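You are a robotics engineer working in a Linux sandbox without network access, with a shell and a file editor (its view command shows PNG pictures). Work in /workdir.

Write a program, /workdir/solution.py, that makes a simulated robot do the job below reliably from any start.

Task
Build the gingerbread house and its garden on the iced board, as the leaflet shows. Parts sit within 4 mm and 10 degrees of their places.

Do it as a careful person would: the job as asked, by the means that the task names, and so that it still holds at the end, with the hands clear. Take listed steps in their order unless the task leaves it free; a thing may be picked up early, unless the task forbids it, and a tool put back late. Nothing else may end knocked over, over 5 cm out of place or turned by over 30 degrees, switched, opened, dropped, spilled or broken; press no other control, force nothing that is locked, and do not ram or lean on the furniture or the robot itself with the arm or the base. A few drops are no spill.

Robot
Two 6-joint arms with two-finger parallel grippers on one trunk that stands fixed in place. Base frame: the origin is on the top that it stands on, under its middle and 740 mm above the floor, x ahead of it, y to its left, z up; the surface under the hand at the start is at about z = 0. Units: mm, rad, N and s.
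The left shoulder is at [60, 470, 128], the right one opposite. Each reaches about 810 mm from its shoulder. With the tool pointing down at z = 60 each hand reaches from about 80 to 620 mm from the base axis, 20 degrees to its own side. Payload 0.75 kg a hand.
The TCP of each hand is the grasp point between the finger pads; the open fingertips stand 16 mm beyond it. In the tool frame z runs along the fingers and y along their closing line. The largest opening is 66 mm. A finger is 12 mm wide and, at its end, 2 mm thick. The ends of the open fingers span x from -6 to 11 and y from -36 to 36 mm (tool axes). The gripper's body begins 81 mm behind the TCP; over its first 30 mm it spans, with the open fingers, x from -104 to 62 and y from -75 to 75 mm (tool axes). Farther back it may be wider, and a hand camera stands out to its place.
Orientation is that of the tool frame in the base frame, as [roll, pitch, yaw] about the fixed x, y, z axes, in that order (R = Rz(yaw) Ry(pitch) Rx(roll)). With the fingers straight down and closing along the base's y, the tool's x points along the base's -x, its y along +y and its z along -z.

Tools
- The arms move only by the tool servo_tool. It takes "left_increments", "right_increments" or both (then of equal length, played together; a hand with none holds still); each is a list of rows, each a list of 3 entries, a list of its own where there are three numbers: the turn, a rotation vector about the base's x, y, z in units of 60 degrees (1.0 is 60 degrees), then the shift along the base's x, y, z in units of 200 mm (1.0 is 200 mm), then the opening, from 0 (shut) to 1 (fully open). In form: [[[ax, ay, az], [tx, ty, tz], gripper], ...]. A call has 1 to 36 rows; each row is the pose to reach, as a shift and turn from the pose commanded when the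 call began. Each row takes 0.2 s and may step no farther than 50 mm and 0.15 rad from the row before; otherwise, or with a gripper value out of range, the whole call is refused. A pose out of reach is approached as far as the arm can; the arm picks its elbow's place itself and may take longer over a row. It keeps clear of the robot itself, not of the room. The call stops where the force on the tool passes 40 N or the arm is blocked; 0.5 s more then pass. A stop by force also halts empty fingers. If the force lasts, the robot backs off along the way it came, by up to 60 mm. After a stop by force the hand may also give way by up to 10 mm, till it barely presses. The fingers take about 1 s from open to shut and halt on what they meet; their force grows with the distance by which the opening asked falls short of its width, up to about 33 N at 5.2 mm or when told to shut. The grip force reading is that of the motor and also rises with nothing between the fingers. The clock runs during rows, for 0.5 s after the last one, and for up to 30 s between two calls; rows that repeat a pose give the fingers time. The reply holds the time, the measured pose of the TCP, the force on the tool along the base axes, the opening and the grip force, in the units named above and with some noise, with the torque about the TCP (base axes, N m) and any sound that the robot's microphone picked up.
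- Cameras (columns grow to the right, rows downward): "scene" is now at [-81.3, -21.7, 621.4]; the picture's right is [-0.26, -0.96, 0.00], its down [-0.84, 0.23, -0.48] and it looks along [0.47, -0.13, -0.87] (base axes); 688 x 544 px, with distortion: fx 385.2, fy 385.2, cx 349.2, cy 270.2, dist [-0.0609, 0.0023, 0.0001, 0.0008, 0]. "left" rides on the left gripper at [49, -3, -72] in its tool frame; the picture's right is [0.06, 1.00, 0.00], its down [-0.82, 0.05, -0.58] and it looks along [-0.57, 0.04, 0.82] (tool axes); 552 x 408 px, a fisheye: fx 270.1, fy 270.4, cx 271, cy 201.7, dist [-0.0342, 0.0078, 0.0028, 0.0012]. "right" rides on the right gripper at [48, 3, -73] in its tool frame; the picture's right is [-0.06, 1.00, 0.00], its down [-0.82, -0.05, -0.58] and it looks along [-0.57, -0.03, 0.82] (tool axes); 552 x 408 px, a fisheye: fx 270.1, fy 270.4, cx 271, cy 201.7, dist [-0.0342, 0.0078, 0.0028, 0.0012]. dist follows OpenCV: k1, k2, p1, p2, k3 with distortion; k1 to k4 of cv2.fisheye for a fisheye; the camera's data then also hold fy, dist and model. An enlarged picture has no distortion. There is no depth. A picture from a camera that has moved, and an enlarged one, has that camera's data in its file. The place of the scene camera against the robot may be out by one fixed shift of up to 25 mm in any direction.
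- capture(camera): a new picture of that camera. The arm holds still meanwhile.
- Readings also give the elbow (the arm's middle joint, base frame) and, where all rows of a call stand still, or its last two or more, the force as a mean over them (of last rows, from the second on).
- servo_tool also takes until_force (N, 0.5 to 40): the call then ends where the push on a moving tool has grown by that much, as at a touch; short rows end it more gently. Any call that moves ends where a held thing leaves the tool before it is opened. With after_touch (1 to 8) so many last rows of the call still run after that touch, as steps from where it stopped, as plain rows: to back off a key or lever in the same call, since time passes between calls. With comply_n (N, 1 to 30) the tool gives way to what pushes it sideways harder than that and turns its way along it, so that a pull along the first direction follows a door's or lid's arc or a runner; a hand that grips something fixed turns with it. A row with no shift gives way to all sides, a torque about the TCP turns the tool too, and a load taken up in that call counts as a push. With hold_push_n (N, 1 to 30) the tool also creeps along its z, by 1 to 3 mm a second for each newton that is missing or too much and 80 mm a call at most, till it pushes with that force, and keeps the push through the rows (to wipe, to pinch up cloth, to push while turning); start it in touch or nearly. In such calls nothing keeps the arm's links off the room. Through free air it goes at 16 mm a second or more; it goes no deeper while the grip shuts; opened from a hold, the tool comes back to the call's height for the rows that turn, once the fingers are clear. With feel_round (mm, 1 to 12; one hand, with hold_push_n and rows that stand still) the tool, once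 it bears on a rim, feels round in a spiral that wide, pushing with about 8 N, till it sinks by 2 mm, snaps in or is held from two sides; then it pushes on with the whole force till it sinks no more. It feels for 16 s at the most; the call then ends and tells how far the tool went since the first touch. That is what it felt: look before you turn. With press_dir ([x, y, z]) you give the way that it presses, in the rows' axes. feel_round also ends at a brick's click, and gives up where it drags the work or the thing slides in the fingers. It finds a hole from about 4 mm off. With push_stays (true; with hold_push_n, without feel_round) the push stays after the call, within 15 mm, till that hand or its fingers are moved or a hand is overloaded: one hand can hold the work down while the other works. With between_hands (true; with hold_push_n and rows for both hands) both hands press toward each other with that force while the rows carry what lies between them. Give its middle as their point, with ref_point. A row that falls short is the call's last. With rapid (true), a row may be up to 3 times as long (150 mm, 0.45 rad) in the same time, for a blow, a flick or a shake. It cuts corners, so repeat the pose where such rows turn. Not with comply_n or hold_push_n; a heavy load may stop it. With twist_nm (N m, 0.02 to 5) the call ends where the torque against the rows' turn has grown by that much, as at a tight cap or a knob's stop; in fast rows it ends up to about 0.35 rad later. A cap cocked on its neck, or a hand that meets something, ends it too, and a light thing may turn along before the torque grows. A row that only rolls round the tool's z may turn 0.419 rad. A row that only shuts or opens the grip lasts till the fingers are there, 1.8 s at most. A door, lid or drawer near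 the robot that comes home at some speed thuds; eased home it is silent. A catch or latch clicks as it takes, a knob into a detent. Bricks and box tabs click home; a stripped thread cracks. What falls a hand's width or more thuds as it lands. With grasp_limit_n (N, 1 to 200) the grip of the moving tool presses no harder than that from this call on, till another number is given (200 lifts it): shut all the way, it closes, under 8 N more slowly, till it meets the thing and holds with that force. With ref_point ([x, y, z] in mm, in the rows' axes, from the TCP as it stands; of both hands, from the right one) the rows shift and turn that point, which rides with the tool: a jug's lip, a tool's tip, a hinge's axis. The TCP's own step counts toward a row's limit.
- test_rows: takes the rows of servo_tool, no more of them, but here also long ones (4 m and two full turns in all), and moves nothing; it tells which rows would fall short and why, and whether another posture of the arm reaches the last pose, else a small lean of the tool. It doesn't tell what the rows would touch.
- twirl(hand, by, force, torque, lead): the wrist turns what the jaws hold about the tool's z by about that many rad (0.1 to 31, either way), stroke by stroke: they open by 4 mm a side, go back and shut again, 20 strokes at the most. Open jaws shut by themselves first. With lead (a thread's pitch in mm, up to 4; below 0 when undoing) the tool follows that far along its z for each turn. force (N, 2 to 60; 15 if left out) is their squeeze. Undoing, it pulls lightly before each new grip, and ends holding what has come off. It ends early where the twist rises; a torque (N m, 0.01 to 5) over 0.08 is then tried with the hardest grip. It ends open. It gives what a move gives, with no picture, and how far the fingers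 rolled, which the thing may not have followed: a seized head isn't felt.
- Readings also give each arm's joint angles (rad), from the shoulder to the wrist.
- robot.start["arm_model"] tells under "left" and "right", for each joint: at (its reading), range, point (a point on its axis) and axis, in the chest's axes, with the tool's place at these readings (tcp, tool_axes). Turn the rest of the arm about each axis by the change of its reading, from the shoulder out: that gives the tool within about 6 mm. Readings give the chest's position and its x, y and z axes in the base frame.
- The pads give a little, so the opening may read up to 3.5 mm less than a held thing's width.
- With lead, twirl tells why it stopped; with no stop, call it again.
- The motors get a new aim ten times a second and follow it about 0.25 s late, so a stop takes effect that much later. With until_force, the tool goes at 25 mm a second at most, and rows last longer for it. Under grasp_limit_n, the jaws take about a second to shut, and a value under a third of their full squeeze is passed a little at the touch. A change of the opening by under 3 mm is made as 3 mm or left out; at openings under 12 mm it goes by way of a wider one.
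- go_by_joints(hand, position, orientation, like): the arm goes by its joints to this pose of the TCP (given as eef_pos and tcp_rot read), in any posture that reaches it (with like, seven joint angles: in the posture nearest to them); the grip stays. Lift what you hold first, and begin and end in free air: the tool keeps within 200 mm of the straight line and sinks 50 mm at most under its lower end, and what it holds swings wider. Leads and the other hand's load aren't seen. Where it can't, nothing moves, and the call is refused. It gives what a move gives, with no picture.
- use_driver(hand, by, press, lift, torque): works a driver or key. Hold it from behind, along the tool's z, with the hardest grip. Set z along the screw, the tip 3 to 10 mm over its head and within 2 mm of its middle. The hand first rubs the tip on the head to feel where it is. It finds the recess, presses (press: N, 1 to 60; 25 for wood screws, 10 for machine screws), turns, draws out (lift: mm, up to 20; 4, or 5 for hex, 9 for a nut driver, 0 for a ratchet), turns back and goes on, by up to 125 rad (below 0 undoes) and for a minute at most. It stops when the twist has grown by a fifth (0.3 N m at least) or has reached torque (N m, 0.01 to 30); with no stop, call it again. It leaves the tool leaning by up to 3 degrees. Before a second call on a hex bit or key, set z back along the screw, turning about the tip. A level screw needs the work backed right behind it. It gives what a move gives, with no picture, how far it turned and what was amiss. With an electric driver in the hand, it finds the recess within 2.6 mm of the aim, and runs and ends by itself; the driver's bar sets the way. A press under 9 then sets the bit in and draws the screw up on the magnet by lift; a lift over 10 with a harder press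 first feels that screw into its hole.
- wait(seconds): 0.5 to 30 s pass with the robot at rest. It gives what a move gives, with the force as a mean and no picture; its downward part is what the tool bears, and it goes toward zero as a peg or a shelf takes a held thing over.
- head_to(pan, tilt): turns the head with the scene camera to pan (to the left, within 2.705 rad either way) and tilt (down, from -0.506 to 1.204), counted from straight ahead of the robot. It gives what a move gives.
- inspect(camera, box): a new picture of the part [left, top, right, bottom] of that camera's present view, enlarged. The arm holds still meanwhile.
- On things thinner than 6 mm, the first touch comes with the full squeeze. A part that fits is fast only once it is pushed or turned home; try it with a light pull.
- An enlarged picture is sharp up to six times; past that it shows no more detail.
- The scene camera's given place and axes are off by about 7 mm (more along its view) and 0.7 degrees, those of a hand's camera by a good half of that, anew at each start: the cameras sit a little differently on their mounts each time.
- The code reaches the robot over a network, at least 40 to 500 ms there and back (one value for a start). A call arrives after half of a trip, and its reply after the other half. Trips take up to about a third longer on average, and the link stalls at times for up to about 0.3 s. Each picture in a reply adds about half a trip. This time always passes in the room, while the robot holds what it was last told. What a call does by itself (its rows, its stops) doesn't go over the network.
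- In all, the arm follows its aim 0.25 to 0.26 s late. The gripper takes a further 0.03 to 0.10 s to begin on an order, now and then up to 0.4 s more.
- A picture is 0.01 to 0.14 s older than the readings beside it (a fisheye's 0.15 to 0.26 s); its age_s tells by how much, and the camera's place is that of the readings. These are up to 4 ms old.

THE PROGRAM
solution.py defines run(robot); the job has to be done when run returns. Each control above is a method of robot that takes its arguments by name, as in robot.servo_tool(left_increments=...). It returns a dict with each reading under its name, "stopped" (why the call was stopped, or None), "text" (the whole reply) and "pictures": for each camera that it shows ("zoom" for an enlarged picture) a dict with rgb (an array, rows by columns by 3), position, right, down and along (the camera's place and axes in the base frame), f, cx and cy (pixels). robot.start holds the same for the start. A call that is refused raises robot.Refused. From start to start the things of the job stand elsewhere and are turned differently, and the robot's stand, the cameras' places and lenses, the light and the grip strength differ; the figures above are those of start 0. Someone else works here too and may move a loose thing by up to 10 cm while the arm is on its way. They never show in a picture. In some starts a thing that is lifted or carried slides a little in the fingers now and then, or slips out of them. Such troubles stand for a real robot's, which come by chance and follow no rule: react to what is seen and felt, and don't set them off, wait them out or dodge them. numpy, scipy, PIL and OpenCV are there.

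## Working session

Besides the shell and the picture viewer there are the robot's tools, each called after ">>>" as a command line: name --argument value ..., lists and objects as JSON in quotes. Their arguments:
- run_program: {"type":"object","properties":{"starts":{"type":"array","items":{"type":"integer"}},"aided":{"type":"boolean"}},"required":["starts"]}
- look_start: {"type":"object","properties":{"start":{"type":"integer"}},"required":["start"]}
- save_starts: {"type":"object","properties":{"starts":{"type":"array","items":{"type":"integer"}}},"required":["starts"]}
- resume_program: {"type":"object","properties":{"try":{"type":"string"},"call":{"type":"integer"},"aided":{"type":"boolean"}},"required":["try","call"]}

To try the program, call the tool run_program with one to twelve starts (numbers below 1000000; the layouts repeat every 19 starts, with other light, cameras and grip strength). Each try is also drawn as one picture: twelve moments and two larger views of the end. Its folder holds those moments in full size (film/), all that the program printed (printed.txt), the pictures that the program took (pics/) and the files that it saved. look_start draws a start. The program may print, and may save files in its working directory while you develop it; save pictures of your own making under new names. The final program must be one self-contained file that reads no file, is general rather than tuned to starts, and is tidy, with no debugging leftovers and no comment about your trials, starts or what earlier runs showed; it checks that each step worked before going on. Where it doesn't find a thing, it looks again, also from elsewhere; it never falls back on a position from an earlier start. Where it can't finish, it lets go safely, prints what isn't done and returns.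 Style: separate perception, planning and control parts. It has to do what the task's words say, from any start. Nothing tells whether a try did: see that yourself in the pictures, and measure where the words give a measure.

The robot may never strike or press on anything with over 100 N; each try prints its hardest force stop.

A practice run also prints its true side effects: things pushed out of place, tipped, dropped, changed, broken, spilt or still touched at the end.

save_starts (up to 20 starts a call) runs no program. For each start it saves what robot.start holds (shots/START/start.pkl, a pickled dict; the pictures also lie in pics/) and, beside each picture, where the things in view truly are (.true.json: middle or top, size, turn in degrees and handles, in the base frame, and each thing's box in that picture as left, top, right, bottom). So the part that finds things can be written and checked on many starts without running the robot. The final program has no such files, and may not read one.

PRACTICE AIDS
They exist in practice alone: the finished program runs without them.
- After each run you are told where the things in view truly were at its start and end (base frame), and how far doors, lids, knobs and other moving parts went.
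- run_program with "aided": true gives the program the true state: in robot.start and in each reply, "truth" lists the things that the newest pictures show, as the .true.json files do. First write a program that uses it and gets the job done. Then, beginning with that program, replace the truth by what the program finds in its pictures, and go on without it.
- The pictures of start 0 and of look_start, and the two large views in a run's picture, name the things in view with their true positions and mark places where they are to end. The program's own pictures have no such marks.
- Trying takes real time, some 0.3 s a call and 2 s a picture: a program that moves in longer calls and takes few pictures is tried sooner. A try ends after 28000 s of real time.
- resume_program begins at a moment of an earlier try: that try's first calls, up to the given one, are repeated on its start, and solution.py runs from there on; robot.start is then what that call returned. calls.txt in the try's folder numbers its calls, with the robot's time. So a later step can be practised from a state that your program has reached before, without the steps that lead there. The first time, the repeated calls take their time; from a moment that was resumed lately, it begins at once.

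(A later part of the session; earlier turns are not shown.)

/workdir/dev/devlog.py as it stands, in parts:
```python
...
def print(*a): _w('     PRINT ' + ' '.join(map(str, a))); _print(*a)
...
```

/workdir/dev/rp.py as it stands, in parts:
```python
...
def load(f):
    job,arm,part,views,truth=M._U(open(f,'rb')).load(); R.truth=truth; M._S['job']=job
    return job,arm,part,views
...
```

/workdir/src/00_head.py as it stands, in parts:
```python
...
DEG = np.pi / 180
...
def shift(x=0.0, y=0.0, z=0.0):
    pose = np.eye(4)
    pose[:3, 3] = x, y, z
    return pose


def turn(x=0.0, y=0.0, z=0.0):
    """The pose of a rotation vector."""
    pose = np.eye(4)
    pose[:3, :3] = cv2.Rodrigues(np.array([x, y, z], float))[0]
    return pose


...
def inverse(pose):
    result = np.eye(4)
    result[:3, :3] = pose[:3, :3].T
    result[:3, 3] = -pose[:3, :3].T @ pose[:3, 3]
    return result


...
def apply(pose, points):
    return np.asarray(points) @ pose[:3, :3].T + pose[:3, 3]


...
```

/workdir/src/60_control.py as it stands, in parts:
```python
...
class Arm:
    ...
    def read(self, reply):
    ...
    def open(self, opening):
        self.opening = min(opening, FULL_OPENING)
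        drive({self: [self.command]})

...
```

```bash
cd /workdir; cat src/60_control.py src/55_eye.py
```

```text
# ======================================================================================================================
# Control: arms
# ======================================================================================================================

ARM_SIDES = {"left": 1, "right": -1}
BRISK, STEADY, SLOW, GENTLE = 42.0, 32.0, 9.0, 3.0


class Setback(Exception):
    """A step didn't work. The job then takes stock and tries again."""


class Friction:
    """How far each joint rests from its command: a band that is set by the joint's load and tuned from the readings."""

    MIDDLES = np.array([[0, 3.0, 7.2, 0.3, -0.5, 0], [0, 29.0, 0, 9.0, 6.0, 0]]) / 1000
    HALF_WIDTHS = np.array([[2.7, 8.8, 7.9, 2.3, 3.7, 3.6], [0, 16.0, 0, 0, 0, 0]]) / 1000

    def __init__(self, linkage):
        self.linkage, self.tuning = linkage, np.zeros(6)

    def lag(self, joints, ways):
        """Reading minus command after a move in these directions; a way of 0 gives the middle of the band."""
        loads = self.linkage.loads(joints)
        middle = self.MIDDLES[0] + self.MIDDLES[1] * loads + self.tuning
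        return middle - ways * (self.HALF_WIDTHS[0] + self.HALF_WIDTHS[1] * np.abs(loads))

    def learn(self, ways, errors):
        self.tuning += 0.12 * np.abs(ways) * np.clip(errors, -0.01, 0.01)


class Arm:
    """One arm. Its tool frame follows the readings through the arm's model and a correction from the latest look."""

    READING_WEIGHT = np.linalg.inv(spread(0.12, 0.05))
    JOINT_WEIGHT = np.eye(6) / 0.00055 ** 2

    def __init__(self, robot, side):
        self.robot, self.side, self.sign = robot, side, ARM_SIDES[side]
        self.model = ArmModel((60, 470 * self.sign, 128))
        self.linkage, self.friction = self.model.linkage, Friction(self.model.linkage)
        self.home = self.linkage.joints(shift(290, 480 * self.sign, 270) @ TOOL_DOWN)
        self.tool, self.correction = Frame(np.eye(4)), np.eye(4)
        self.hand = Thing("hand", parent=self.tool)
        self.fingers = [Thing(f"finger {side}", parent=self.tool) for side in SIDES]
        self.opening, self.mishaps, self.displays = FULL_OPENING, [], 0
        self.eye = self.cargo = self.grasp = None
        self.read(robot.start)
        self.anchor()

    @property
    def held(self):
        """The grasp in which the cargo now is, as a set of one."""
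        return Grasps(*(np.array([value]) for value in (inverse(self.cargo.pose), *self.grasp[1:])))

    def read(self, reply):
        pose = shift(*reply[f"{self.side}_eef_pos"])
        pose[:3, :3] = Rotation.from_euler("xyz", reply[f"{self.side}_tcp_rot"]).as_matrix()
        joints = np.delete(reply[f"{self.side}_joint angles"], 2) * np.where([1, 0, 0, 1, 0, 1], -self.sign, 1)
        slopes = self.linkage.jacobian(joints)
        pull = slopes.T @ self.READING_WEIGHT @ between(self.linkage.tool(joints), pose)
        self.joints = joints + np.linalg.solve(self.JOINT_WEIGHT + slopes.T @ self.READING_WEIGHT @ slopes, pull)
        self.width = reply[f"{self.side}_grip_width"]
        self.correct(self.correction)
        for side, finger in zip(SIDES, self.fingers):
            finger.pose = shift(y=side * self.width / 2)

    def correct(self, correction):
        self.correction, self.tool.pose = correction, self.model.tool(self.joints) @ correction

    def trust_look(self):
        """Keep the tool's pose that a fit has given, for the moves near by."""
        self.correct(inverse(self.model.tool(self.joints)) @ self.tool.pose)

    def joints_for(self, tool):
        return self.model.joints(tool @ inverse(self.correction))

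    def aversion(self, joints):
        """The cost of postures near those in which something went wrong."""
        return sum(1.5 * np.exp(-((joints - mishap) ** 2).sum(-1) / 0.25 ** 2) for mishap in self.mishaps)

    def anchor(self):
        """Command the pose in which the arm rests, so that the command is known."""
        self.command = self.joints - self.friction.lag(self.joints, np.zeros(6))
        pose = self.linkage.tool(self.command)
        with contextlib.suppress(self.robot.Refused):
            self.read(self.robot.go_by_joints(hand=self.side, position=pose[:3, 3].tolist(),
                                              orientation=Rotation.from_matrix(pose[:3, :3]).as_euler("xyz").tolist()))

    def rows(self, commands):
        start = self.linkage.tool(self.command)
        return [[(to_twist(pose @ inverse(start))[3:] / (60 * DEG)).tolist(),
                 ((pose - start)[:3, 3] / 200).tolist(), self.opening / FULL_OPENING]
                for pose in self.linkage.tool(np.array(commands))]

    def steps(self, corners, pace):
        """Joint angles after the first corner and through the others, at most pace mm apart."""
        path = []
        for start, end in zip(corners, corners[1:]):
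            poses = self.linkage.tool(np.linspace(start, end, 13))
            moves = np.linalg.norm([between(*pair).reshape(2, 3) for pair in zip(poses, poses[1:])], axis=2).max(0)
            path += list(np.linspace(start, end, int(12 * max(moves * (1, 340)) / pace) + 2)[1:])
        return path

    def lead(self, legs, pace):
        """The commands for legs of joint angles, with a pause after each; they lead the joints by their friction.

        Also where the joints should come to rest, and the way in which each last moved.
        """
        path = [self.joints]
        for leg in legs:
            path += self.steps([path[-1], *leg], pace) + [leg[-1]]
        resting, ways, commands = self.joints, np.zeros(6), [self.command]
        for joints in path[1:-1]:
            moving = np.abs(joints - resting) > 0.0009
            ways = np.where(moving, np.sign(joints - resting), ways)
            slack = moving * (resting - self.friction.lag(resting, ways) - commands[-1])
            if np.abs(slack).max() > 0.008:
                commands.append(commands[-1] + 0.8 * slack)
            resting = np.where(moving, joints, resting)
            commands.append(np.where(ways, resting - self.friction.lag(joints, ways), commands[-1]))
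        return self.steps(commands, 48), resting, ways

    def follow(self, legs, pace, touching=False):
        commands, resting, ways = self.lead(legs, pace)
        drive({self: commands})
        if not touching:
            self.friction.learn(ways, self.joints - resting)

    def lines(self, tools, pace):
        """The legs for straight lines through these poses of the tool, as far as the joints' limits allow."""
        legs = []
        for start, end in zip([self.tool.pose, *tools], tools):
            count = int(np.linalg.norm((end - start)[:3, 3]) / pace) + 2
            legs.append(self.joints_for(np.array([blend(start, end, share) for share in np.linspace(0, 1, count)[1:]])))
        return [self.linkage.confined(leg, self.joints) for leg in legs]

    def glide(self, tools, pace, touching=False):
        self.follow(self.lines(tools, pace), 1.5 * pace, touching)

    def miss(self, tool, frame):
        """The twist by which a frame that rides on the tool is off where it would be with the tool at this pose."""
        return between(tool @ frame, self.tool.pose @ frame)

    def settle(self, tool, frame, slack):
        """Correct the tool's pose until the frame is within the slack of its place along each of its axes."""
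        for _ in range(2):
            if (np.abs(self.miss(tool, frame)[:3]) > slack).any():
                self.glide([tool], GENTLE)
        LOG("settle", self.side, self.miss(tool, frame) / np.repeat([1, DEG], 3))

    def lower(self, stages, slack):
        """Lower the cargo through these poses of the tool. If it strays or is held up, go back to the first one.

        At the last pose it has to be within the slack of its place.
        """
        self.settle(stages[0], self.cargo.pose, (1.2, 1.0, 3))
        for index, stage in enumerate(stages):
            if index:
                self.glide([stage], GENTLE, touching=True)
            miss = self.miss(stage, self.cargo.pose)
            LOG("lowered" if index else "hovering", self.cargo.name, miss / np.repeat([1, DEG], 3))
            last = stage is stages[-1]
            strays = np.linalg.norm(miss[:2]) > slack if last else np.abs(miss[:2]).max() > 3
            if strays or (index and miss[2] > (slack - 0.5 if last and is_round(self.cargo.name) else 3.5)):
                self.glide(stages[:1], SLOW)
                return False
        return True

    def rest(self):
        """Come to rest, as a hand camera's picture is older than the readings."""
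        self.read(self.robot.wait(seconds=0.5))

    def open(self, opening):
        self.opening = min(opening, FULL_OPENING)
        drive({self: [self.command]})

    def shut(self, force):
        self.opening = 0
        drive({self: [self.command]}, grasp_limit_n=force)


def drive(orders, **options):
    """Play the commands of one arm, or equally many of both arms together."""
    robot, count = next((arm.robot, len(commands)) for arm, commands in orders.items())
    for first in range(0, count, 36):
        batch = {arm: commands[first:first + 36] for arm, commands in orders.items()}
        try:
            reply = robot.servo_tool(**{f"{arm.side}_increments": arm.rows(batch[arm]) for arm in batch}, **options)
        except robot.Refused as refusal:
            raise Setback("a move was refused") from refusal
        for arm, commands in batch.items():
            arm.command = commands[-1]
            arm.read(reply)
        if reply["stopped"] or "out of reach" in reply["text"]:
            robot.wait(seconds=1.5)
            for arm in batch:
                arm.mishaps.append(arm.joints)
                arm.anchor()
            raise Setback(f"a move was stopped: {reply['stopped'] or 'out of reach'}")


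def glide_together(tools, pace):
    """Move each arm's tool in a straight line to its pose, so that they all arrive at once."""
    orders = {arm: arm.lead(arm.lines([tool], pace), 1.5 * pace)[0] for arm, tool in tools.items()}
    count = max(map(len, orders.values()))
    drive({arm: [commands[index] for index in np.linspace(0, len(commands) - 1, count).round().astype(int)]
           for arm, commands in orders.items()})


# ======================================================================================================================
# Control: cameras
# ======================================================================================================================

def camera_pose(picture):
    pose = shift(*picture["position"])
    pose[:3, :3] = Rotation.from_matrix(np.c_[picture["right"], picture["down"], picture["along"]]).as_matrix()
    return pose


class Eye:
    """One of the robot's cameras. It is settled once its pose has been corrected from its own pictures."""

    def __init__(self, robot, name, mount=None):
        self.robot, self.name, self.mount, self.settled = robot, name, mount, False
        picture = robot.capture(camera=name)["pictures"][name]
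        self.frame = Frame(camera_pose(picture))
        self.frame.attach(mount)
        self.cast, self.size = colour_cast(picture["rgb"]), np.array(picture["rgb"].shape[1::-1])
        self.matrix = np.array([[picture["f"], 0, picture["cx"]], [0, picture["fy"], picture["cy"]], [0, 0, 1]])
        self.lens = cv2.fisheye if picture["model"] == "fisheye" else cv2
        self.distortion = np.array(picture["dist"], float)

    def view(self, points=None):
        """A new picture without distortion, enlarged on the given points of the world or else of all in view."""
        low, high = np.zeros(2), self.size
        if points is not None:
            local = apply(inverse(self.frame.world), points)
            local[:, 2] = np.maximum(local[:, 2], 0.7 * np.linalg.norm(local[:, :2], axis=1))
            pixels = self.lens.projectPoints(local[None], np.zeros(3), np.zeros(3), self.matrix, self.distortion)[0]
            low, high = (np.clip(ends, 0, self.size) for ends in (pixels.min((0, 1)), pixels.max((0, 1))))
            half = np.maximum((high - low) / 2, self.size / 12)
            middle = np.clip((high + low) / 2, half, self.size - half)
            low, high = middle - half, middle + half
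        reply = self.robot.inspect(camera=self.name, box=[int(value) for value in (*low, *high)])
        return View(reply["pictures"]["zoom"], self.frame, self.cast, self.mount)
```

```bash
cd /workdir; cat src/00_head.py src/10_shapes.py
```

```text
"""Build the gingerbread house and its garden on the iced board.

The file has five parts: geometry and shapes, perception, planning, control, and the job itself.
Lengths are in mm and angles in rad. A pose is a 4 x 4 matrix, and a twist is a shift followed by a turn.
"""
import contextlib
import functools
import itertools
from collections import namedtuple

import cv2
import numpy as np
from scipy.linalg import block_diag
from scipy.spatial import ConvexHull
from scipy.spatial.transform import Rotation


# ======================================================================================================================
# Geometry
# ======================================================================================================================

DEG = np.pi / 180
UP = np.array([0.0, 0.0, 1.0])


def shift(x=0.0, y=0.0, z=0.0):
    pose = np.eye(4)
    pose[:3, 3] = x, y, z
    return pose


def turn(x=0.0, y=0.0, z=0.0):
    """The pose of a rotation vector."""
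    pose = np.eye(4)
    pose[:3, :3] = cv2.Rodrigues(np.array([x, y, z], float))[0]
    return pose


def from_twist(twist):
    return shift(*twist[:3]) @ turn(*twist[3:])


def to_twist(pose):
    return np.r_[pose[:3, 3], Rotation.from_matrix(pose[:3, :3]).as_rotvec()]


def inverse(pose):
    result = np.eye(4)
    result[:3, :3] = pose[:3, :3].T
    result[:3, 3] = -pose[:3, :3].T @ pose[:3, 3]
    return result


def between(start, end):
    """The twist, in the axes of start, that leads to end."""
    return to_twist(inverse(start) @ end)


def blend(start, end, share):
    return start @ from_twist(share * between(start, end))


def apply(pose, points):
    return np.asarray(points) @ pose[:3, :3].T + pose[:3, 3]


def unit(vectors):
    return vectors / np.maximum(np.linalg.norm(vectors, axis=-1, keepdims=True), 1e-9)


def yaw_of(pose):
    return np.arctan2(pose[1, 0], pose[0, 0])


def spread(shifts, turns):
    """The covariance of a twist from its standard deviations in mm and degrees."""
    return np.diag(np.r_[np.broadcast_to(shifts, 3), np.broadcast_to(turns, 3) * DEG] ** 2)


def carry_twist(pose):
    """The matrix that re-expresses a twist of a frame as one of the frame at the given pose in it."""
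    back = pose[:3, :3].T
    return np.block([[back, -back @ np.cross(np.eye(3), pose[:3, 3])], [np.zeros((3, 3)), back]])


class Shape:
    """A rigid thing as a union of coloured convex solids, each given by the points that span it."""

    def __init__(self, solids, trim=()):
        solids, self.bulk = [*solids, *trim], len(solids)
        self.points = np.concatenate([points for points, _ in solids])
        self.colours = np.array([colour for _, colour in solids])
        self.centres = np.array([points.mean(0) for points, _ in solids])
        self.radii = np.array([np.linalg.norm(points - points.mean(0), axis=1).max() for points, _ in solids])
        self.planes, edges, first = [], [], 0
        for index, (points, _) in enumerate(solids):
            hull = ConvexHull(points)
            self.planes.append(np.unique(hull.equations.round(4), axis=0))
            for face, corner in itertools.product(range(len(hull.simplices)), range(3)):
                other = hull.neighbors[face, corner]
                if other > face and hull.equations[face, :3] @ hull.equations[other, :3] < 0.9999:
                    a, b = np.delete(hull.simplices[face], corner)
                    cuts = int(np.linalg.norm(points[a] - points[b]) / 8) + 1
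                    edges += [(index, first + a, first + b, k / cuts, (k + 1) / cuts,
                               *hull.equations[face], *hull.equations[other]) for k in range(cuts)]
            first += len(points)
        edges = np.array(edges)
        self.edge_solid, self.edge_points = edges[:, 0].astype(int), edges[:, 1:3].astype(int)
        self.edge_span, self.edge_faces = edges[:, 3:5], edges[:, 5:].reshape(-1, 2, 4)
        self.low, self.high = self.points.min(0), self.points.max(0)
        self.centre, self.radius = (self.low + self.high) / 2, np.linalg.norm(self.high - self.low) / 2

    def along_edges(self, edges, shares):
        a, b = self.points[self.edge_points[edges, 0]], self.points[self.edge_points[edges, 1]]
        return a + (b - a) * shares[:, None]

    def cast(self, eye, rays, trim=True):
        """The distance along each unit ray to the first solid that it meets, and that solid's colour."""
        depths, colours = np.full(len(rays), np.inf), np.full(len(rays), -1)
        offsets = self.centres - eye
        near = (offsets ** 2).sum(1)[:, None] - np.maximum(offsets @ rays.T, 0) ** 2 < self.radii[:, None] ** 2
        for index in np.flatnonzero(near.any(1)[:None if trim else self.bulk]):
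            chosen, planes = np.flatnonzero(near[index]), self.planes[index]
            slopes = rays[chosen] @ planes[:, :3].T + 1e-12
            crossings = -(planes[:, :3] @ eye + planes[:, 3]) / slopes
            enter = np.where(slopes < 0, crossings, -np.inf).max(1)
            leave = np.where(slopes > 0, crossings, np.inf).min(1)
            hit = (enter < leave) & (enter > 0) & (enter < depths[chosen])
            depths[chosen[hit]], colours[chosen[hit]] = enter[hit], self.colours[index]
        return depths, colours

    def clearance(self, points):
        """How far each point lies outside the solids, the trim left out."""
        return np.min([(points @ planes[:, :3].T + planes[:, 3]).max(1) for planes in self.planes[:self.bulk]], axis=0)


# ======================================================================================================================
# Shapes of the things. Each stands on its origin, with x along its width, y to its back and z up.
# ======================================================================================================================

WHITE, BLUE, BROWN, WOOD, RED, YELLOW, GREEN, BLACK, CRIMSON, MARBLE = range(10)
THICKNESS = 6.8
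SIDES = (-1, 1)


def box(xs, ys, zs, colour):
    return np.array(list(itertools.product(xs, ys, zs)), float), colour


def rounded_box(xs, ys, zs, radius, colour):
    middle = np.mean([xs, ys, zs], axis=1)
    half = np.maximum(np.ptp([xs, ys, zs], axis=1) / 2 - radius, 0.01)
    corner = unit(np.array([[2, 0, 0], [0, 2, 0], [0, 0, 2], [1, 1, 0], [1, 0, 1], [0, 1, 1], [1, 1, 1]], float))
    signs = np.array(list(itertools.product(SIDES, repeat=3)))
    return (middle + signs[:, None] * (half + radius * corner)).reshape(-1, 3), colour


def turned(profile, colour):
    """A solid of revolution from (radius, z) pairs."""
    angles = np.arange(20) * np.pi / 10
    return np.array([(r * np.cos(a), r * np.sin(a), z) for r, z in profile for a in angles]), colour


def slab(outline, colour, ys):
    return np.array([(x, y, z) for x, z in outline for y in ys], float), colour


def mirror(outline):
    return [(-x, z) for x, z in outline]


def biscuit(middles=(), pairs=()):
    """An upright biscuit from the right halves of convex outlines on its middle line and from paired outlines."""
    outlines = [half + mirror(half) for half in middles] + list(pairs) + [mirror(outline) for outline in pairs]
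    return [slab(outline, BROWN, np.multiply(SIDES, THICKNESS / 2)) for outline in outlines]


def stroke(start, end, width):
    start, end = np.array(start, float), np.array(end, float)
    across = unit(end - start)[::-1] * (-width / 2, width / 2)
    return [start + across, end + across, end - across, start - across]


def icing(outlines, colour=WHITE):
    """Icing on both faces of an upright biscuit, mirrored where it lies beside the middle line."""
    outlines = [*outlines, *(mirror(outline) for outline in outlines if min(x for x, _ in outline) > -3)]
    return [slab(outline, colour, side * (THICKNESS / 2 + np.array([0, 0.55])))
            for outline in outlines for side in SIDES]


def square(x, z, size):
    return [(x + i * size / 2, z + j * size / 2) for i, j in itertools.product(SIDES, SIDES)]


def ring(x, y, z, radius, tube):
    angles, section = np.arange(17) * np.pi / 8, np.arange(8) * np.pi / 4
    radii = radius + tube * np.cos(section)
    loops = [np.c_[x + radii * np.cos(a), y + radii * np.sin(a), z + tube * np.sin(section)] for a in angles]
    return [(np.r_[a, b], WHITE) for a, b in zip(loops, loops[1:])]


def board_layout():
    """The middles of the seats on the board."""
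    return dict(top=13.3, house=50.0, wall=43.5, gable=43.5, tree=(101.0, 50.0), man=(-88.0, -42.0),
                fence=(88.0, -94.0), snowman=(88.0, -42.0), path=(26.0, -26.0, 33.0))


def board_solids():
    seats = board_layout()
    top, house, wall, gable = (seats[name] for name in ("top", "house", "wall", "gable"))
    width, beside = 6.3, 7.2

    def bead(x, y, length, lengthwise):
        half = np.array([length, width])[::1 if lengthwise else -1] / 2
        return rounded_box((x - half[0], x + half[0]), (y - half[1], y + half[1]), (top - 0.7, top + 8.7), 2.5, WHITE)

    def socket(x, y, length):
        return [solid for side in SIDES for solid in (bead(x, y + side * beside, length, True),
                                                      bead(x + side * (length / 2 + 2.9), y, 16.4, False))]

    beads = socket(*seats["man"], 38.5)
    rings = ring(*seats["snowman"], top + 2.2, 16.2, 2.5)
    for side in SIDES:
        beads += socket(side * seats["tree"][0], seats["tree"][1], 26.5)
        beads += socket(side * seats["fence"][0], seats["fence"][1], 60.4)
        for end in SIDES:
            beads += [bead(side * 33.6, house + end * (gable + beside), 37.0, True),
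                      bead(side * 25.6, house + end * (gable - beside), 21.0, True),
                      bead(side * 54.2, house + end * gable, 11.8, False),
                      bead(side * wall + end * beside, house, 59.9, False)]
        x, y, pitch = seats["path"]
        for row in range(3):
            rings += ring(side * x, y - row * pitch, top + 2.2, 12.7, 2.6)
    glaze = box(np.multiply(SIDES, 129.0), np.multiply(SIDES, 112.0), (top - 1, top), BLUE)
    return [rounded_box((-132, 132), (-115, 115), (0.7, top - 0.8), 1.4, CRIMSON), glaze, *beads], rings


def gable_solids(door):
    apex, foot, shoulder, eave, notch = (0, 103.8), (49.9, 0), (49.9, 34.4), (67.7, 43.8), (64.5, 49.4)
    hook = [eave, (73.8, 51.0), (69.3, 54.3), notch]
    lines = [stroke((0, 96.8), (57.6, 48.2), 1.5)]
    if not door:
        return (biscuit([[foot, shoulder], [shoulder, eave, notch, apex]], [hook]),
                icing(lines + [square(20.1, 32.1, 19.8)]))
    half, spring = 13.1, 38.6
    arch = [(np.cos(a), np.sin(a)) for a in np.arange(4) * np.pi / 6]
    inner = [(half * c, spring + half * s) for c, s in arch]
    piping = [((half + 3.4) * c, spring + (half + 2.3) * s) for c, s in arch]
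    slope = [(x, apex[1] + (notch[1] - apex[1]) * x / notch[0]) for x, _ in inner]
    pairs = [hook, [(half, 0), foot, shoulder, inner[0]], [inner[0], shoulder, eave, notch, slope[0]]]
    pairs += [inner[k:k + 2] + slope[k:k + 2] for k in range(3)]
    lines += [stroke(a, b, 1.8) for a, b in zip([(piping[0][0], 10.9)] + piping, piping)]
    return biscuit(pairs=pairs), icing(lines + [square(0, 72.5, 17.6)])


def wall_solids():
    half = 38.3
    return biscuit([[(half, 0), (half, 59.6)]]), icing([square(17.0, 30.3, 19.6)])


def tree_solids():
    trunk, low, middle, high = 12.0, 14.3, 34.3, 54.4
    tiers = [[(trunk, 0), (trunk, low)], [(24.6, low), (10.7, middle)], [(19.7, middle), (8.8, high)],
             [(13.7, high), (0, 79.6)]]
    garlands = [((0, 18.1), (18.0, 21.1)), ((0, 26.2), (10.9, 29.1)), ((0, 38.2), (13.9, 41.1)),
                ((0, 46.2), (7.9, 49.1)), ((0, 58.2), (8.9, 61.1))]
    return biscuit(tiers), icing([stroke(a, b, 1.3) for a, b in garlands], GREEN)


def man_solids():
    waist, chest, arm, reach, head = (11.0, 27.5), 47.7, 41.0, 19.0, 57.0
    quarter = [(np.cos(a), np.sin(a)) for a in np.arange(-3, 4) * np.pi / 6]
    middles = [[(0, 17.0), waist, (waist[0], chest)], [(reach + 5.5 * c, arm + 5.2 * s) for c, s in quarter],
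               [(11.5 * c, head + 11.6 * s) for c, s in quarter]]
    leg = [(3.1, 0), (17.9, 0), waist, (0, 18.3)]
    return biscuit(middles, [leg]), icing([stroke((19.1, arm - 3.9), (19.0, arm + 4.0), 1.9)])


def fence_solids():
    half, rail, shoulder, top, pitch, width = 28.9, 18.9, 31.6, 36.9, 16.0, 4.9
    xs = (pitch / 2, pitch * 3 / 2)
    pickets = [[(x - width, rail), (x + width, rail), (x + width, shoulder), (x, top), (x - width, shoulder)]
               for x in xs]
    lines = [stroke((x, 11.9), (x, 31.9), 1.9) for x in xs] + [stroke((0, 16.0), (27.0, 16.0), 1.6)]
    return biscuit([[(half, 0), (half, rail)]], pickets), icing(lines)


def roof_solids():
    thick = 5.4
    knob = turned([(8.9, thick), (9.0, 15.6), (8.6, 17.1), (5.0, 20.0)], RED)
    lattice, pitch, across, along = [], 22.0, 31.0, 55.1
    for side, row in itertools.product(SIDES, range(-3, 4)):
        xs = max(-across, -along - row * pitch), min(across, along - row * pitch)
        line = stroke(*[(side * x, x + row * pitch) for x in xs], 1.7)
        lattice.append((np.array([(x, y, thick + z) for x, y in line for z in (0, 0.8)]), WHITE))
    return [box(np.multiply(SIDES, 40.9), np.multiply(SIDES, 58.9), (0, thick), BROWN), knob], lattice


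def chimney_solids():
    half, deep, notch, top = 15.7, 10.9, 11.3, 34.5
    leg = [(half, 0), (half, top), (0, top), (0, notch)]
    cap = rounded_box(np.multiply(SIDES, 16.8), np.multiply(SIDES, 11.9), (top, 40.0), 2, WHITE)
    return [slab(leg, BROWN, (-deep, deep)), slab(mirror(leg), BROWN, (-deep, deep)), cap], []


def snowman_solids():
    neck, brim = 21.0, 36.0
    return [turned([(10.0, 0), (12.5, 3.1), (12.5, 15.4), (9.0, neck)], WHITE),
            turned([(10.2, neck), (10.4, 24.1)], RED), turned([(9.1, neck), (10.5, brim)], WHITE),
            turned([(10.4, brim), (10.5, 38.4)], BLACK), turned([(6.2, brim), (6.5, 47.2)], BLACK)], []


def gumdrop_solids(colour):
    return [turned([(8.9, 0), (8.6, 9.4), (7.9, 11.7), (6.5, 14.9), (3.0, 16.6)], colour)], []


def rack_layout():
    """The height of a rack's grooves, and their spacing."""
    return 9.2, 42.0


def rack_solids(grooves):
    floor, pitch = rack_layout()
    xs = np.multiply(SIDES, 54.7 if grooves == 4 else 33.8)
    ys = (np.arange(grooves) - (grooves - 1) / 2) * pitch
    base = box(xs, (ys[0] - 13.7, ys[-1] + 13.3), (0, floor), WOOD)
    return [base] + [box(xs, (y + side * 4.9, y + side * 12.1), (floor, 19.0), WOOD) for y in ys for side in SIDES], []


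def finger_solids(side):
    """A finger in the tool's axes, with its pad on the plane y = 0."""
    sections = [(16, -1.8, 8.1, 0, 1.7), (-45, -24.1, 20.1, 6.1, 28.6)]
    return [(np.array([(x, side * y, z) for z, *sizes in sections for x in sizes[:2] for y in sizes[2:]]), BLACK)], []


def hand_boxes():
    """The gripper behind its fingers, in the tool's axes: rail, wrist, and the two cameras."""
    return [((-30, 30), (-75, 75), (-105, -81)), ((-36, 36), (-38, 38), (-235, -105)),
            ((-104, -30), (-22, 22), (-135, -81)), ((30, 62), (-20, 20), (-100, -66))]


def hand_solids():
    knuckles = (-30, 30), (-42, 42), (-81, -45)
    return [box(*sizes, BLACK) for sizes in [knuckles, *hand_boxes()]], []


def column_solids(radius, height):
    return [turned([(radius, 0), (radius, height)], BLACK)], []


SHAPES = {name: Shape(*solids) for name, solids in {
    "board": board_solids(), "house rack": rack_solids(4), "garden rack": rack_solids(5),
    "window gable": gable_solids(False), "door gable": gable_solids(True), "wall": wall_solids(),
    "tree": tree_solids(), "man": man_solids(), "fence": fence_solids(), "roof": roof_solids(),
    "chimney": chimney_solids(), "snowman": snowman_solids(), "red gumdrop": gumdrop_solids(RED),
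    "yellow gumdrop": gumdrop_solids(YELLOW), "green gumdrop": gumdrop_solids(GREEN),
    "finger -1": finger_solids(-1), "finger 1": finger_solids(1), "hand": hand_solids(),
    "pedestal": column_solids(115, 175), "mast": column_solids(45, 600)}.items()}
```

```bash
cd /workdir; cat dev/chk.py; python dev/chk.py '038_*' | cut -c1-220; cat src/40_planning.py | sed -n 1,140p
```

```text
# chk.py <run glob>: errors of the last true poses against the seats, and a montage of the end pictures
import sys, glob, pickle, numpy as np, cv2, re
sys.path.insert(0, '/workdir')
src = ''.join(open(f).read() for f in sorted(glob.glob('/workdir/src/[0-9]*.py'))); exec(src)
ims = []
for run in sorted(glob.glob('/workdir/runs/' + sys.argv[1])):
    T = []
    try:
        f = open(run + '/truth.pkl', 'rb')
        while True: T.append(pickle.load(f))
    except (EOFError, FileNotFoundError): pass
    out = []
    for seat in leaflet_seats() if T else []:
        for n, things in T[::-1]:
            b = [t for t in things if 'board' in t['name']]
            if not b: continue
            B = shift(*b[0]['centre'][:2]) @ turn(z=b[0]['yaw'] * DEG)
            c = apply(B @ seat.pose, SHAPES[seat.name].centre)
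            near = [t for t in things if t['name'].endswith(seat.name) and np.linalg.norm(t['centre'] - c) < 20]
            if near:
                e = (near[0]['centre'] - c); out.append((np.linalg.norm(e - (0, 0, .7)), near[0]['tilt'], seat.label)); break
        else: out += [(99, 0, seat.label)] * ('yellow' not in seat.name and 'green' not in seat.name)
    if out: print(run.split('/')[-1], ' | '.join('%s %.1f' % (l, e) for e, t, l in sorted(out)[::-1][:4]), 'tilt', max(t for e, t, l in out if 'roof' not in l))
    im = cv2.imread(run + '/film.png'); 
    log = open(run + '/calls.txt').read()
    pics = sorted(glob.glob(run + '/pics/*_zoom.png'), key=lambda p: int(p.split('/')[-1].split('_')[0]))[-40:]
    def score(p):
        h = cv2.cvtColor(cv2.imread(p), cv2.COLOR_BGR2HSV); m = (h[..., 0] > 92) & (h[..., 0] < 115) & (h[..., 1] > 35) & (h[..., 2] > 110)
        edge = m[:4].any() or m[-4:].any() or m[:, :4].mean() > .02 or m[:, -4:].mean() > .02
        return (not edge) * (m.mean() > .06)
    p = next((p for p in pics[::-1] if score(p)), pics[-1]); im = cv2.imread(p); im = cv2.resize(im, (380, int(380 * im.shape[0] / im.shape[1])), interpolation=cv2.INTER_AREA)
    tile = np.zeros((400, 380, 3), np.uint8); tile[:min(400, len(im))] = im[:400]
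    cv2.putText(tile, run.split('start')[-1] + ' ' + p.split('/')[-1][:3], (4, 18), 0, .6, (0, 255, 255), 2); ims.append(tile)
ims += [ims[0] * 0] * (-len(ims) % 4)
cv2.imwrite('/workdir/v/a.png', np.vstack([np.hstack(ims[i:i + 4]) for i in range(0, len(ims), 4)]))
038_start124 left fence 2.3 | left tree 1.8 | right fence 1.8 | right tree 1.2 tilt 0
038_start125 chimney 2.0 | left red gumdrop 1.7 | right fence 1.5 | door gable 1.2 tilt 0
038_start126 chimney 3.0 | door gable 1.7 | right wall 1.7 | right roof 1.3 tilt 0
038_start127 left roof 1.9 | left red gumdrop 1.7 | right wall 1.4 | snowman 1.4 tilt 0
038_start128 right red gumdrop 1.9 | right wall 1.2 | snowman 1.2 | left red gumdrop 1.1 tilt 0
038_start129 door gable 2.3 | right roof 2.3 | window gable 1.8 | left tree 1.7 tilt 0
038_start130 chimney 3.9 | right roof 2.1 | left red gumdrop 1.6 | right fence 1.5 tilt 0
038_start131 left roof 1.9 | left fence 1.8 | window gable 1.7 | right fence 1.7 tilt 0
038_start132 left tree 2.2 | right wall 1.7 | left wall 1.7 | left fence 1.5 tilt 0
038_start133 right fence 1.9 | left roof 1.5 | right tree 1.5 | chimney 1.3 tilt 0
038_start134 left red gumdrop 2.1 | right fence 1.5 | window gable 1.5 | man 1.4 tilt 0
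038_start135 right red gumdrop 1.9 | right roof 1.3 | chimney 1.2 | man 1.0 tilt 0


# ======================================================================================================================
# Planning: where the parts belong, how they can be held, and how the arms get there
# ======================================================================================================================

Seat = namedtuple("Seat", "label name pose aside")
Grasps = namedtuple("Grasps", "poses widths lifts costs")
Plan = namedtuple("Plan", "cost arm grasp goal kind taker taking", defaults=[None] * 6)

PAD = np.array([3.0, 0.0, 13.0])
FULL_OPENING, FINGER_GAP = 66.0, 4.7


def leaflet_seats():
    """The parts' places on the board in the leaflet's order. aside leads clear of a neighbour or a hook on the way."""
    layout = board_layout()
    top, house = layout["top"], layout["house"]
    slope, eave, ridge = 40.1 * DEG, (64.2, 0, 50.6), 101.0

    def seat(label, name, x, y, pose=np.eye(4), aside=(0, 0, 0)):
        return Seat(f"{label} {name}".strip(), name, shift(x, y, top) @ pose, np.array(aside))

    def pair(name, x, y, pose=np.eye(4), aside=(0, 0, 0)):
        return [seat(label, name, side * x, y, turn(z=(1 - side) * np.pi / 2) @ pose, np.multiply(aside, (side, 1, 1)))
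                for label, side in zip(("left", "right"), SIDES)]

    x, y, pitch = layout["path"]
    return [seat("", "window gable", 0, house + layout["gable"], aside=(0, 5, 0)),
            *pair("wall", layout["wall"], house - 0.8, turn(z=np.pi / 2), (0, -3.6, 0)),
            seat("", "door gable", 0, house - layout["gable"], aside=(0, -8, 0)),
            *pair("roof", 0, house, shift(*eave) @ turn(y=slope) @ shift(x=-41), apply(turn(y=slope), (-4.4, 0, 0))),
            seat("", "chimney", 0, house - 0.8, shift(z=ridge)),
            *pair("tree", *layout["tree"]),
            seat("", "snowman", *layout["snowman"]), seat("", "man", *layout["man"]),
            *(place for row, colour in enumerate(("red", "yellow", "green"))
              for place in pair(f"{colour} gumdrop", x, y - row * pitch)),
            *pair("fence", *layout["fence"])]


def symmetries(name):
    count = 24 if is_round(name) else 2
    return np.array([turn(z=2 * np.pi * index / count) for index in range(count)])


def is_low(name):
    return name == "fence" or name.endswith("gumdrop")


def squeeze(name):
    """A grip that holds a part without harm: sweets dent, and a roof is held by its sweet."""
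    return 11 if name in BISCUITS or name == "chimney" else 6


def release_height(name):
    """How far over its place a part is let go. A roof needs more, or the fingertips would bear on its plate."""
    return 2.2 if name == "roof" else 0.6


def loosening(name):
    """How far the fingers open at first round a part that isn't held by icing, as one of them may drag it along."""
    return {"roof": 3.6, "chimney": 6.3}.get(name)


def way_out(pose):
    """The direction in which the fingers come to a part in this pose and leave it."""
    return pose[:3, 2] if pose[2, 2] > 0.7 else UP


def gripper_cloud():
    """Points on the gripper, the side to which each moves as it opens, and the clearance that each needs."""
    sections = np.array([(16, -1.8, 8.1, 0, 1.7), (-45, -24.1, 20.1, 6.1, 28.6), (-81, -30, 30, 6.1, 30)])
    points = []
    for z in (16, 12, 7, 1, -6, -14, -23, -33, -45, -57, -69):
        left, right, inner, outer = (np.interp(-z, -sections[:, 0], sizes) for sizes in sections[:, 1:].T)
        corners = [(left, inner), (right, inner), (left, outer), ((left + right) / 2, outer), (right, outer)]
        points += [(x, side * y, z, side) for x, y in corners for side in SIDES]
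    for sizes in hand_boxes():
        steps = [np.linspace(*ends, int(np.ptp(ends) / spacing) + 2) for ends, spacing in zip(sizes, (22, 22, 60))]
        points += [(*point, 0) for point in itertools.product(*steps)
                   if point[2] == sizes[2][1] or (point[0] in sizes[0] and point[1] in sizes[1])]
    points = np.array(points, np.float32)
    return points[:, :3], points[:, 3:] * np.float32([0, 0.5, 0]), np.minimum(2 + 0.05 * (16 - points[:, 2]), 10)


CLOUD, CLOUD_SIDES, CLOUD_NEEDS = gripper_cloud()


def gripper_points(tools, openings):
    tools = tools.astype(np.float32)
    points = CLOUD + CLOUD_SIDES * np.float32(openings)[..., None, None]
    return points @ np.swapaxes(tools[..., :3, :3], -1, -2) + tools[..., None, :3, 3]


def pinch_spots(name):
    """Where a part can be pinched: a frame whose y is the closing line, the width there, and a cost."""
    gable = [(0, 82), (18, 68), (38, 52)]
    faces = {"wall": [(0, 33), (0, 44), (22, 45)], "tree": [(0, 56), (0, 40), (6, 39), (11, 20)], "window gable": gable,
             "man": [(0, 53), (0, 37), (15, 41), (9, 10)], "fence": [(0, 16.5), (8, 23), (24, 23)], "door gable": gable}
    across = turn(z=np.pi / 2)
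    spots = [(shift(x, 0, z), THICKNESS, 0.015 * abs(x) + 0.1 * rank)
             for rank, spot in enumerate(faces.get(name, [])) for x, z in {spot, (-spot[0], spot[1])}]
    if name == "fence":
        spots += [(shift(z=21) @ across, 57.0, 1.2)]
    if name == "chimney":
        spots += [(shift(z=28), 23.8, 0), (shift(z=28) @ across, 33.6, 0.1)]
    height, width = {"roof": (9.8, 18), "snowman": (14, 25)}.get(name, (9, 17.8))
    return spots or [(shift(z=height) @ turn(z=yaw), width, 0) for yaw in np.arange(12) * np.pi / 12]


def edge_spots(name):
    """Where a biscuit that lies flat can be taken by two edges: a frame whose y is the closing line, and the width."""
    spots = {"wall": [(0, 29.8, 90, 59.6), (18, 29.8, 90, 59.6)], "fence": [(0, 10, 0, 57.8), (8, 18.4, 90, 36.9)],
             "tree": [(0, 34.3, 0, 39.4), (0, 6.5, 0, 24)], "man": [(0, 41, 0, 49), (0, 57, 0, 23)],
             "door gable": [(0, 77, 90, 53.5), (31.5, 24, 0, 36.8)], "window gable": [(64.5, 46.7, 90, 15.5)]}
    return [(shift(x, 0, z) @ turn(y=angle * DEG) @ turn(z=np.pi / 2), width)
            for offset, z, angle, width in spots.get(name, []) for x in {offset, -offset}]


def tools_at(spot, tilts):
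    return [spot @ turn(y=tilt * DEG) @ TOOL_DOWN @ turn(z=flip) @ shift(*-PAD)
            for tilt in tilts for flip in (0, np.pi)]


def pinches(name):
    """The grasps of a part that stands, with the fingertips clear of the icing at its foot."""
    tilts = range(-84, 85, 12) if is_round(name) or name == "roof" else range(-120, 121, 10)
    lifts = np.arange(30, 150, 5)
    for spot, width, cost in pinch_spots(name):
        for pose in tools_at(spot, tilts):
            if name not in BISCUITS:
                lowest = 6.8 if name == "roof" else 6.2
                pose = shift(z=max(lowest - gripper_points(pose, width)[:10, 2].min(), 0)) @ pose
            shut = gripper_points(pose, 0)[:80] + lifts[:, None, None] * UP
            is_clear = SHAPES[name].clearance(shut.reshape(-1, 3)).reshape(len(lifts), -1).min(1) > 5
            yield pose, width, lifts[is_clear.argmax()], cost


def edge_grips(name):
    """The grasps of a biscuit that lies flat, with the fingertips just clear of what it lies on."""
```

```bash
cd /workdir; cat > dev/chim.py <<'EOF'
import sys, glob, pickle, numpy as np, cv2, re
src = ''.join(open(f).read() for f in sorted(glob.glob('/workdir/src/[0-9]*.py'))); exec(src)
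for pat in sys.argv[1:]:
  for run in sorted(glob.glob('/workdir/runs/' + pat)):
    T = []
    try:
        f = open(run + '/truth.pkl', 'rb')
        while True: T.append(pickle.load(f))
    except (EOFError, FileNotFoundError): pass
    for n, things in T[::-1]:
        b = [t for t in things if 'board' in t['name']]; c=[t for t in things if t['name'].endswith('chimney')]
        if b and c:
            B = shift(*b[0]['centre'][:2]) @ turn(z=b[0]['yaw'] * DEG)
            r=[apply(inverse(B), t['centre']).round(1).tolist() for t in things if 'roof' in t['name']]
            print(run.split('/')[-1], (apply(inverse(B), c[0]['centre'])-(0,50,135)).round(1), round((c[0]['yaw']-b[0]['yaw']+90)%180-90), c[0]['tilt'], r); break
EOF
python dev/chim.py '035_*' '038_*' '028_*' '027_*'
```

```text
035_start111 [0. 0. 0.] -1 0 [[40.0, 51.0, 98.0], [-39.0, 50.0, 98.0]]
035_start112 [ 1. -1.  0.] -1 0 [[-39.0, 52.0, 98.0], [40.0, 49.0, 98.0]]
035_start113 [1. 1. 0.] -1 0 [[40.0, 51.0, 98.0], [-39.0, 51.0, 98.0]]
035_start114 [-0.6  0.   0. ] 1 0 [[-40.7, 49.9, 98.0], [39.4, 51.1, 98.0]]
035_start115 [1. 1. 0.] 0 0 [[40.0, 50.0, 98.0], [-39.0, 50.0, 98.0]]
035_start116 [ 0.4  0.1 -0. ] -1 0 [[-39.7, 50.0, 98.0], [40.4, 51.2, 98.0]]
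035_start117 [ 0.9 -0.  -0. ] -1 0 [[-38.1, 50.7, 98.0], [40.9, 50.3, 98.0]]
035_start118 [ 0.9 -0.  -0. ] 0 0 [[39.9, 50.3, 98.0], [-39.1, 49.7, 98.0]]
035_start119 [ 0.6 -1.   0. ] 1 0 [[40.7, 49.9, 98.0], [-38.4, 50.1, 98.0]]
035_start120 [-0.4  1.2  0. ] 0 0 [[39.6, 50.4, 98.0], [-39.5, 50.9, 98.0]]
035_start121 [ 1.3  2.1 -0. ] 0 0 [[-38.6, 48.0, 98.0], [40.4, 51.2, 98.0]]
035_start123 [ 0.2 -2.  -0. ] 0 0 [[39.1, 49.7, 98.0], [-39.9, 51.3, 98.0]]
038_start124 [-0.1  0.  -0. ] -1 0 [[-39.1, 50.7, 98.0], [39.9, 50.3, 98.0]]
038_start125 [-0.9  1.  -0. ] -1 0 [[39.1, 49.7, 98.0], [-39.9, 50.3, 98.0]]
038_start126 [ 1.1  2.  -0. ] 1 0 [[40.1, 50.7, 98.0], [-38.9, 50.3, 98.0]]
038_start127 [-0.9 -1.  -0. ] 0 0 [[39.1, 49.7, 98.0], [-40.9, 49.3, 98.0]]
038_start128 [ 0.6 -1.   0. ] -1 0 [[-39.5, 49.1, 98.0], [39.7, 50.0, 98.0]]
038_start129 [1.2 0.1 0. ] 0 0 [[41.4, 49.9, 98.0], [-38.1, 49.2, 98.0]]
038_start130 [-1.  3.  0.] 1 0 [[39.0, 52.0, 98.0], [-40.0, 50.0, 98.0]]
038_start131 [-0.9 -0.  -0. ] 1 0 [[-40.9, 49.3, 98.0], [39.1, 49.7, 98.0]]
038_start132 [1. 0. 0.] 1 0 [[40.0, 49.0, 98.0], [-39.0, 50.0, 98.0]]
038_start133 [-0.5 -2.   0. ] 0 0 [[-40.7, 49.9, 98.0], [38.4, 50.1, 98.0]]
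038_start134 [0. 0. 0.] 0 0 [[40.0, 49.0, 98.0], [-39.0, 50.0, 98.0]]
038_start135 [ 0.5 -1.9 -0. ] 0 0 [[-39.7, 50.0, 98.0], [40.4, 50.2, 98.0]]
028_start100 [0.6 0.  0. ] -1 0 [[40.7, 49.9, 98.0], [-38.5, 49.1, 98.0]]
028_start101 [0.6 1.1 0. ] 0 0 [[39.5, 48.4, 98.0], [-39.7, 48.9, 98.0]]
028_start102 [ 0.3  1.1 -0. ] -1 0 [[-38.7, 51.0, 98.0], [40.4, 50.2, 98.0]]
028_start103 [0.2 1.  0. ] 0 0 [[-39.7, 48.6, 98.0], [39.3, 49.4, 98.0]]
028_start104 [ 1.1  4.  -0. ] 0 0 [[40.1, 51.7, 98.0], [-38.9, 51.3, 98.0]]
028_start105 [ 0.9  1.  -0. ] -1 0 [[-39.1, 50.7, 98.0], [39.9, 49.3, 98.0]]
028_start106 [-0.9  3.  -0. ] 0 0 [[39.1, 49.7, 98.0], [-39.8, 48.3, 98.0]]
028_start107 [ 0.1  1.  -0. ] 1 0 [[40.2, 48.7, 98.0], [-38.8, 48.3, 98.0]]
028_start108 [ 0.1  1.  -0. ] 0 0 [[39.1, 50.7, 98.0], [-39.9, 50.3, 98.0]]
028_start109 [-0.3  1.1  0. ] 0 0 [[-39.4, 51.1, 98.0], [39.6, 49.0, 98.0]]
028_start110 [1.2 0.1 0. ] -1 0 [[40.6, 51.0, 98.0], [-38.0, 50.2, 98.0]]
028_start99 [ 0.9 -0.  -0. ] 0 0 [[39.9, 50.3, 98.0], [-39.1, 50.7, 98.0]]
027_start87 [ 0.1  3.  -0. ] 1 0 [[40.2, 48.7, 98.0], [-38.9, 50.3, 98.0]]
027_start88 [ 0.1  1.  -0. ] 1 0 [[40.2, 46.7, 98.0], [-38.8, 48.3, 98.0]]
027_start89 [-0.9  2.  -0. ] 0 0 [[39.1, 49.7, 98.0], [-39.9, 50.3, 98.0]]
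027_start90 [-0.3  1.1  0. ] 0 0 [[-39.5, 49.1, 98.0], [39.6, 49.0, 98.0]]
027_start91 [ 0.1 -0.7  0. ] -1 0 [[39.2, 48.2, 98.0], [-40.2, 48.5, 98.0]]
027_start92 [-1.  1.  0.] 0 0 [[39.0, 51.0, 98.0], [-41.0, 47.0, 98.0]]
027_start93 [0. 0. 0.] 0 0 [[-39.0, 50.0, 98.0], [40.0, 47.0, 98.0]]
027_start94 [0. 1. 0.] 0 0 [[40.0, 49.0, 98.0], [-39.0, 51.0, 98.0]]
027_start95 [-0.6  0.   0. ] 0 0 [[-40.7, 49.9, 98.0], [38.4, 51.1, 98.0]]
027_start96 [0. 1. 0.] 0 0 [[39.0, 48.0, 98.0], [-40.0, 50.0, 98.0]]
027_start97 [ 1.4  0.1 -0. ] 0 0 [[-38.7, 50.0, 98.0], [40.5, 48.2, 98.0]]
027_start98 [ 0.9  1.  -0. ] -1 0 [[-39.2, 48.7, 98.0], [40.9, 50.3, 98.0]]
```

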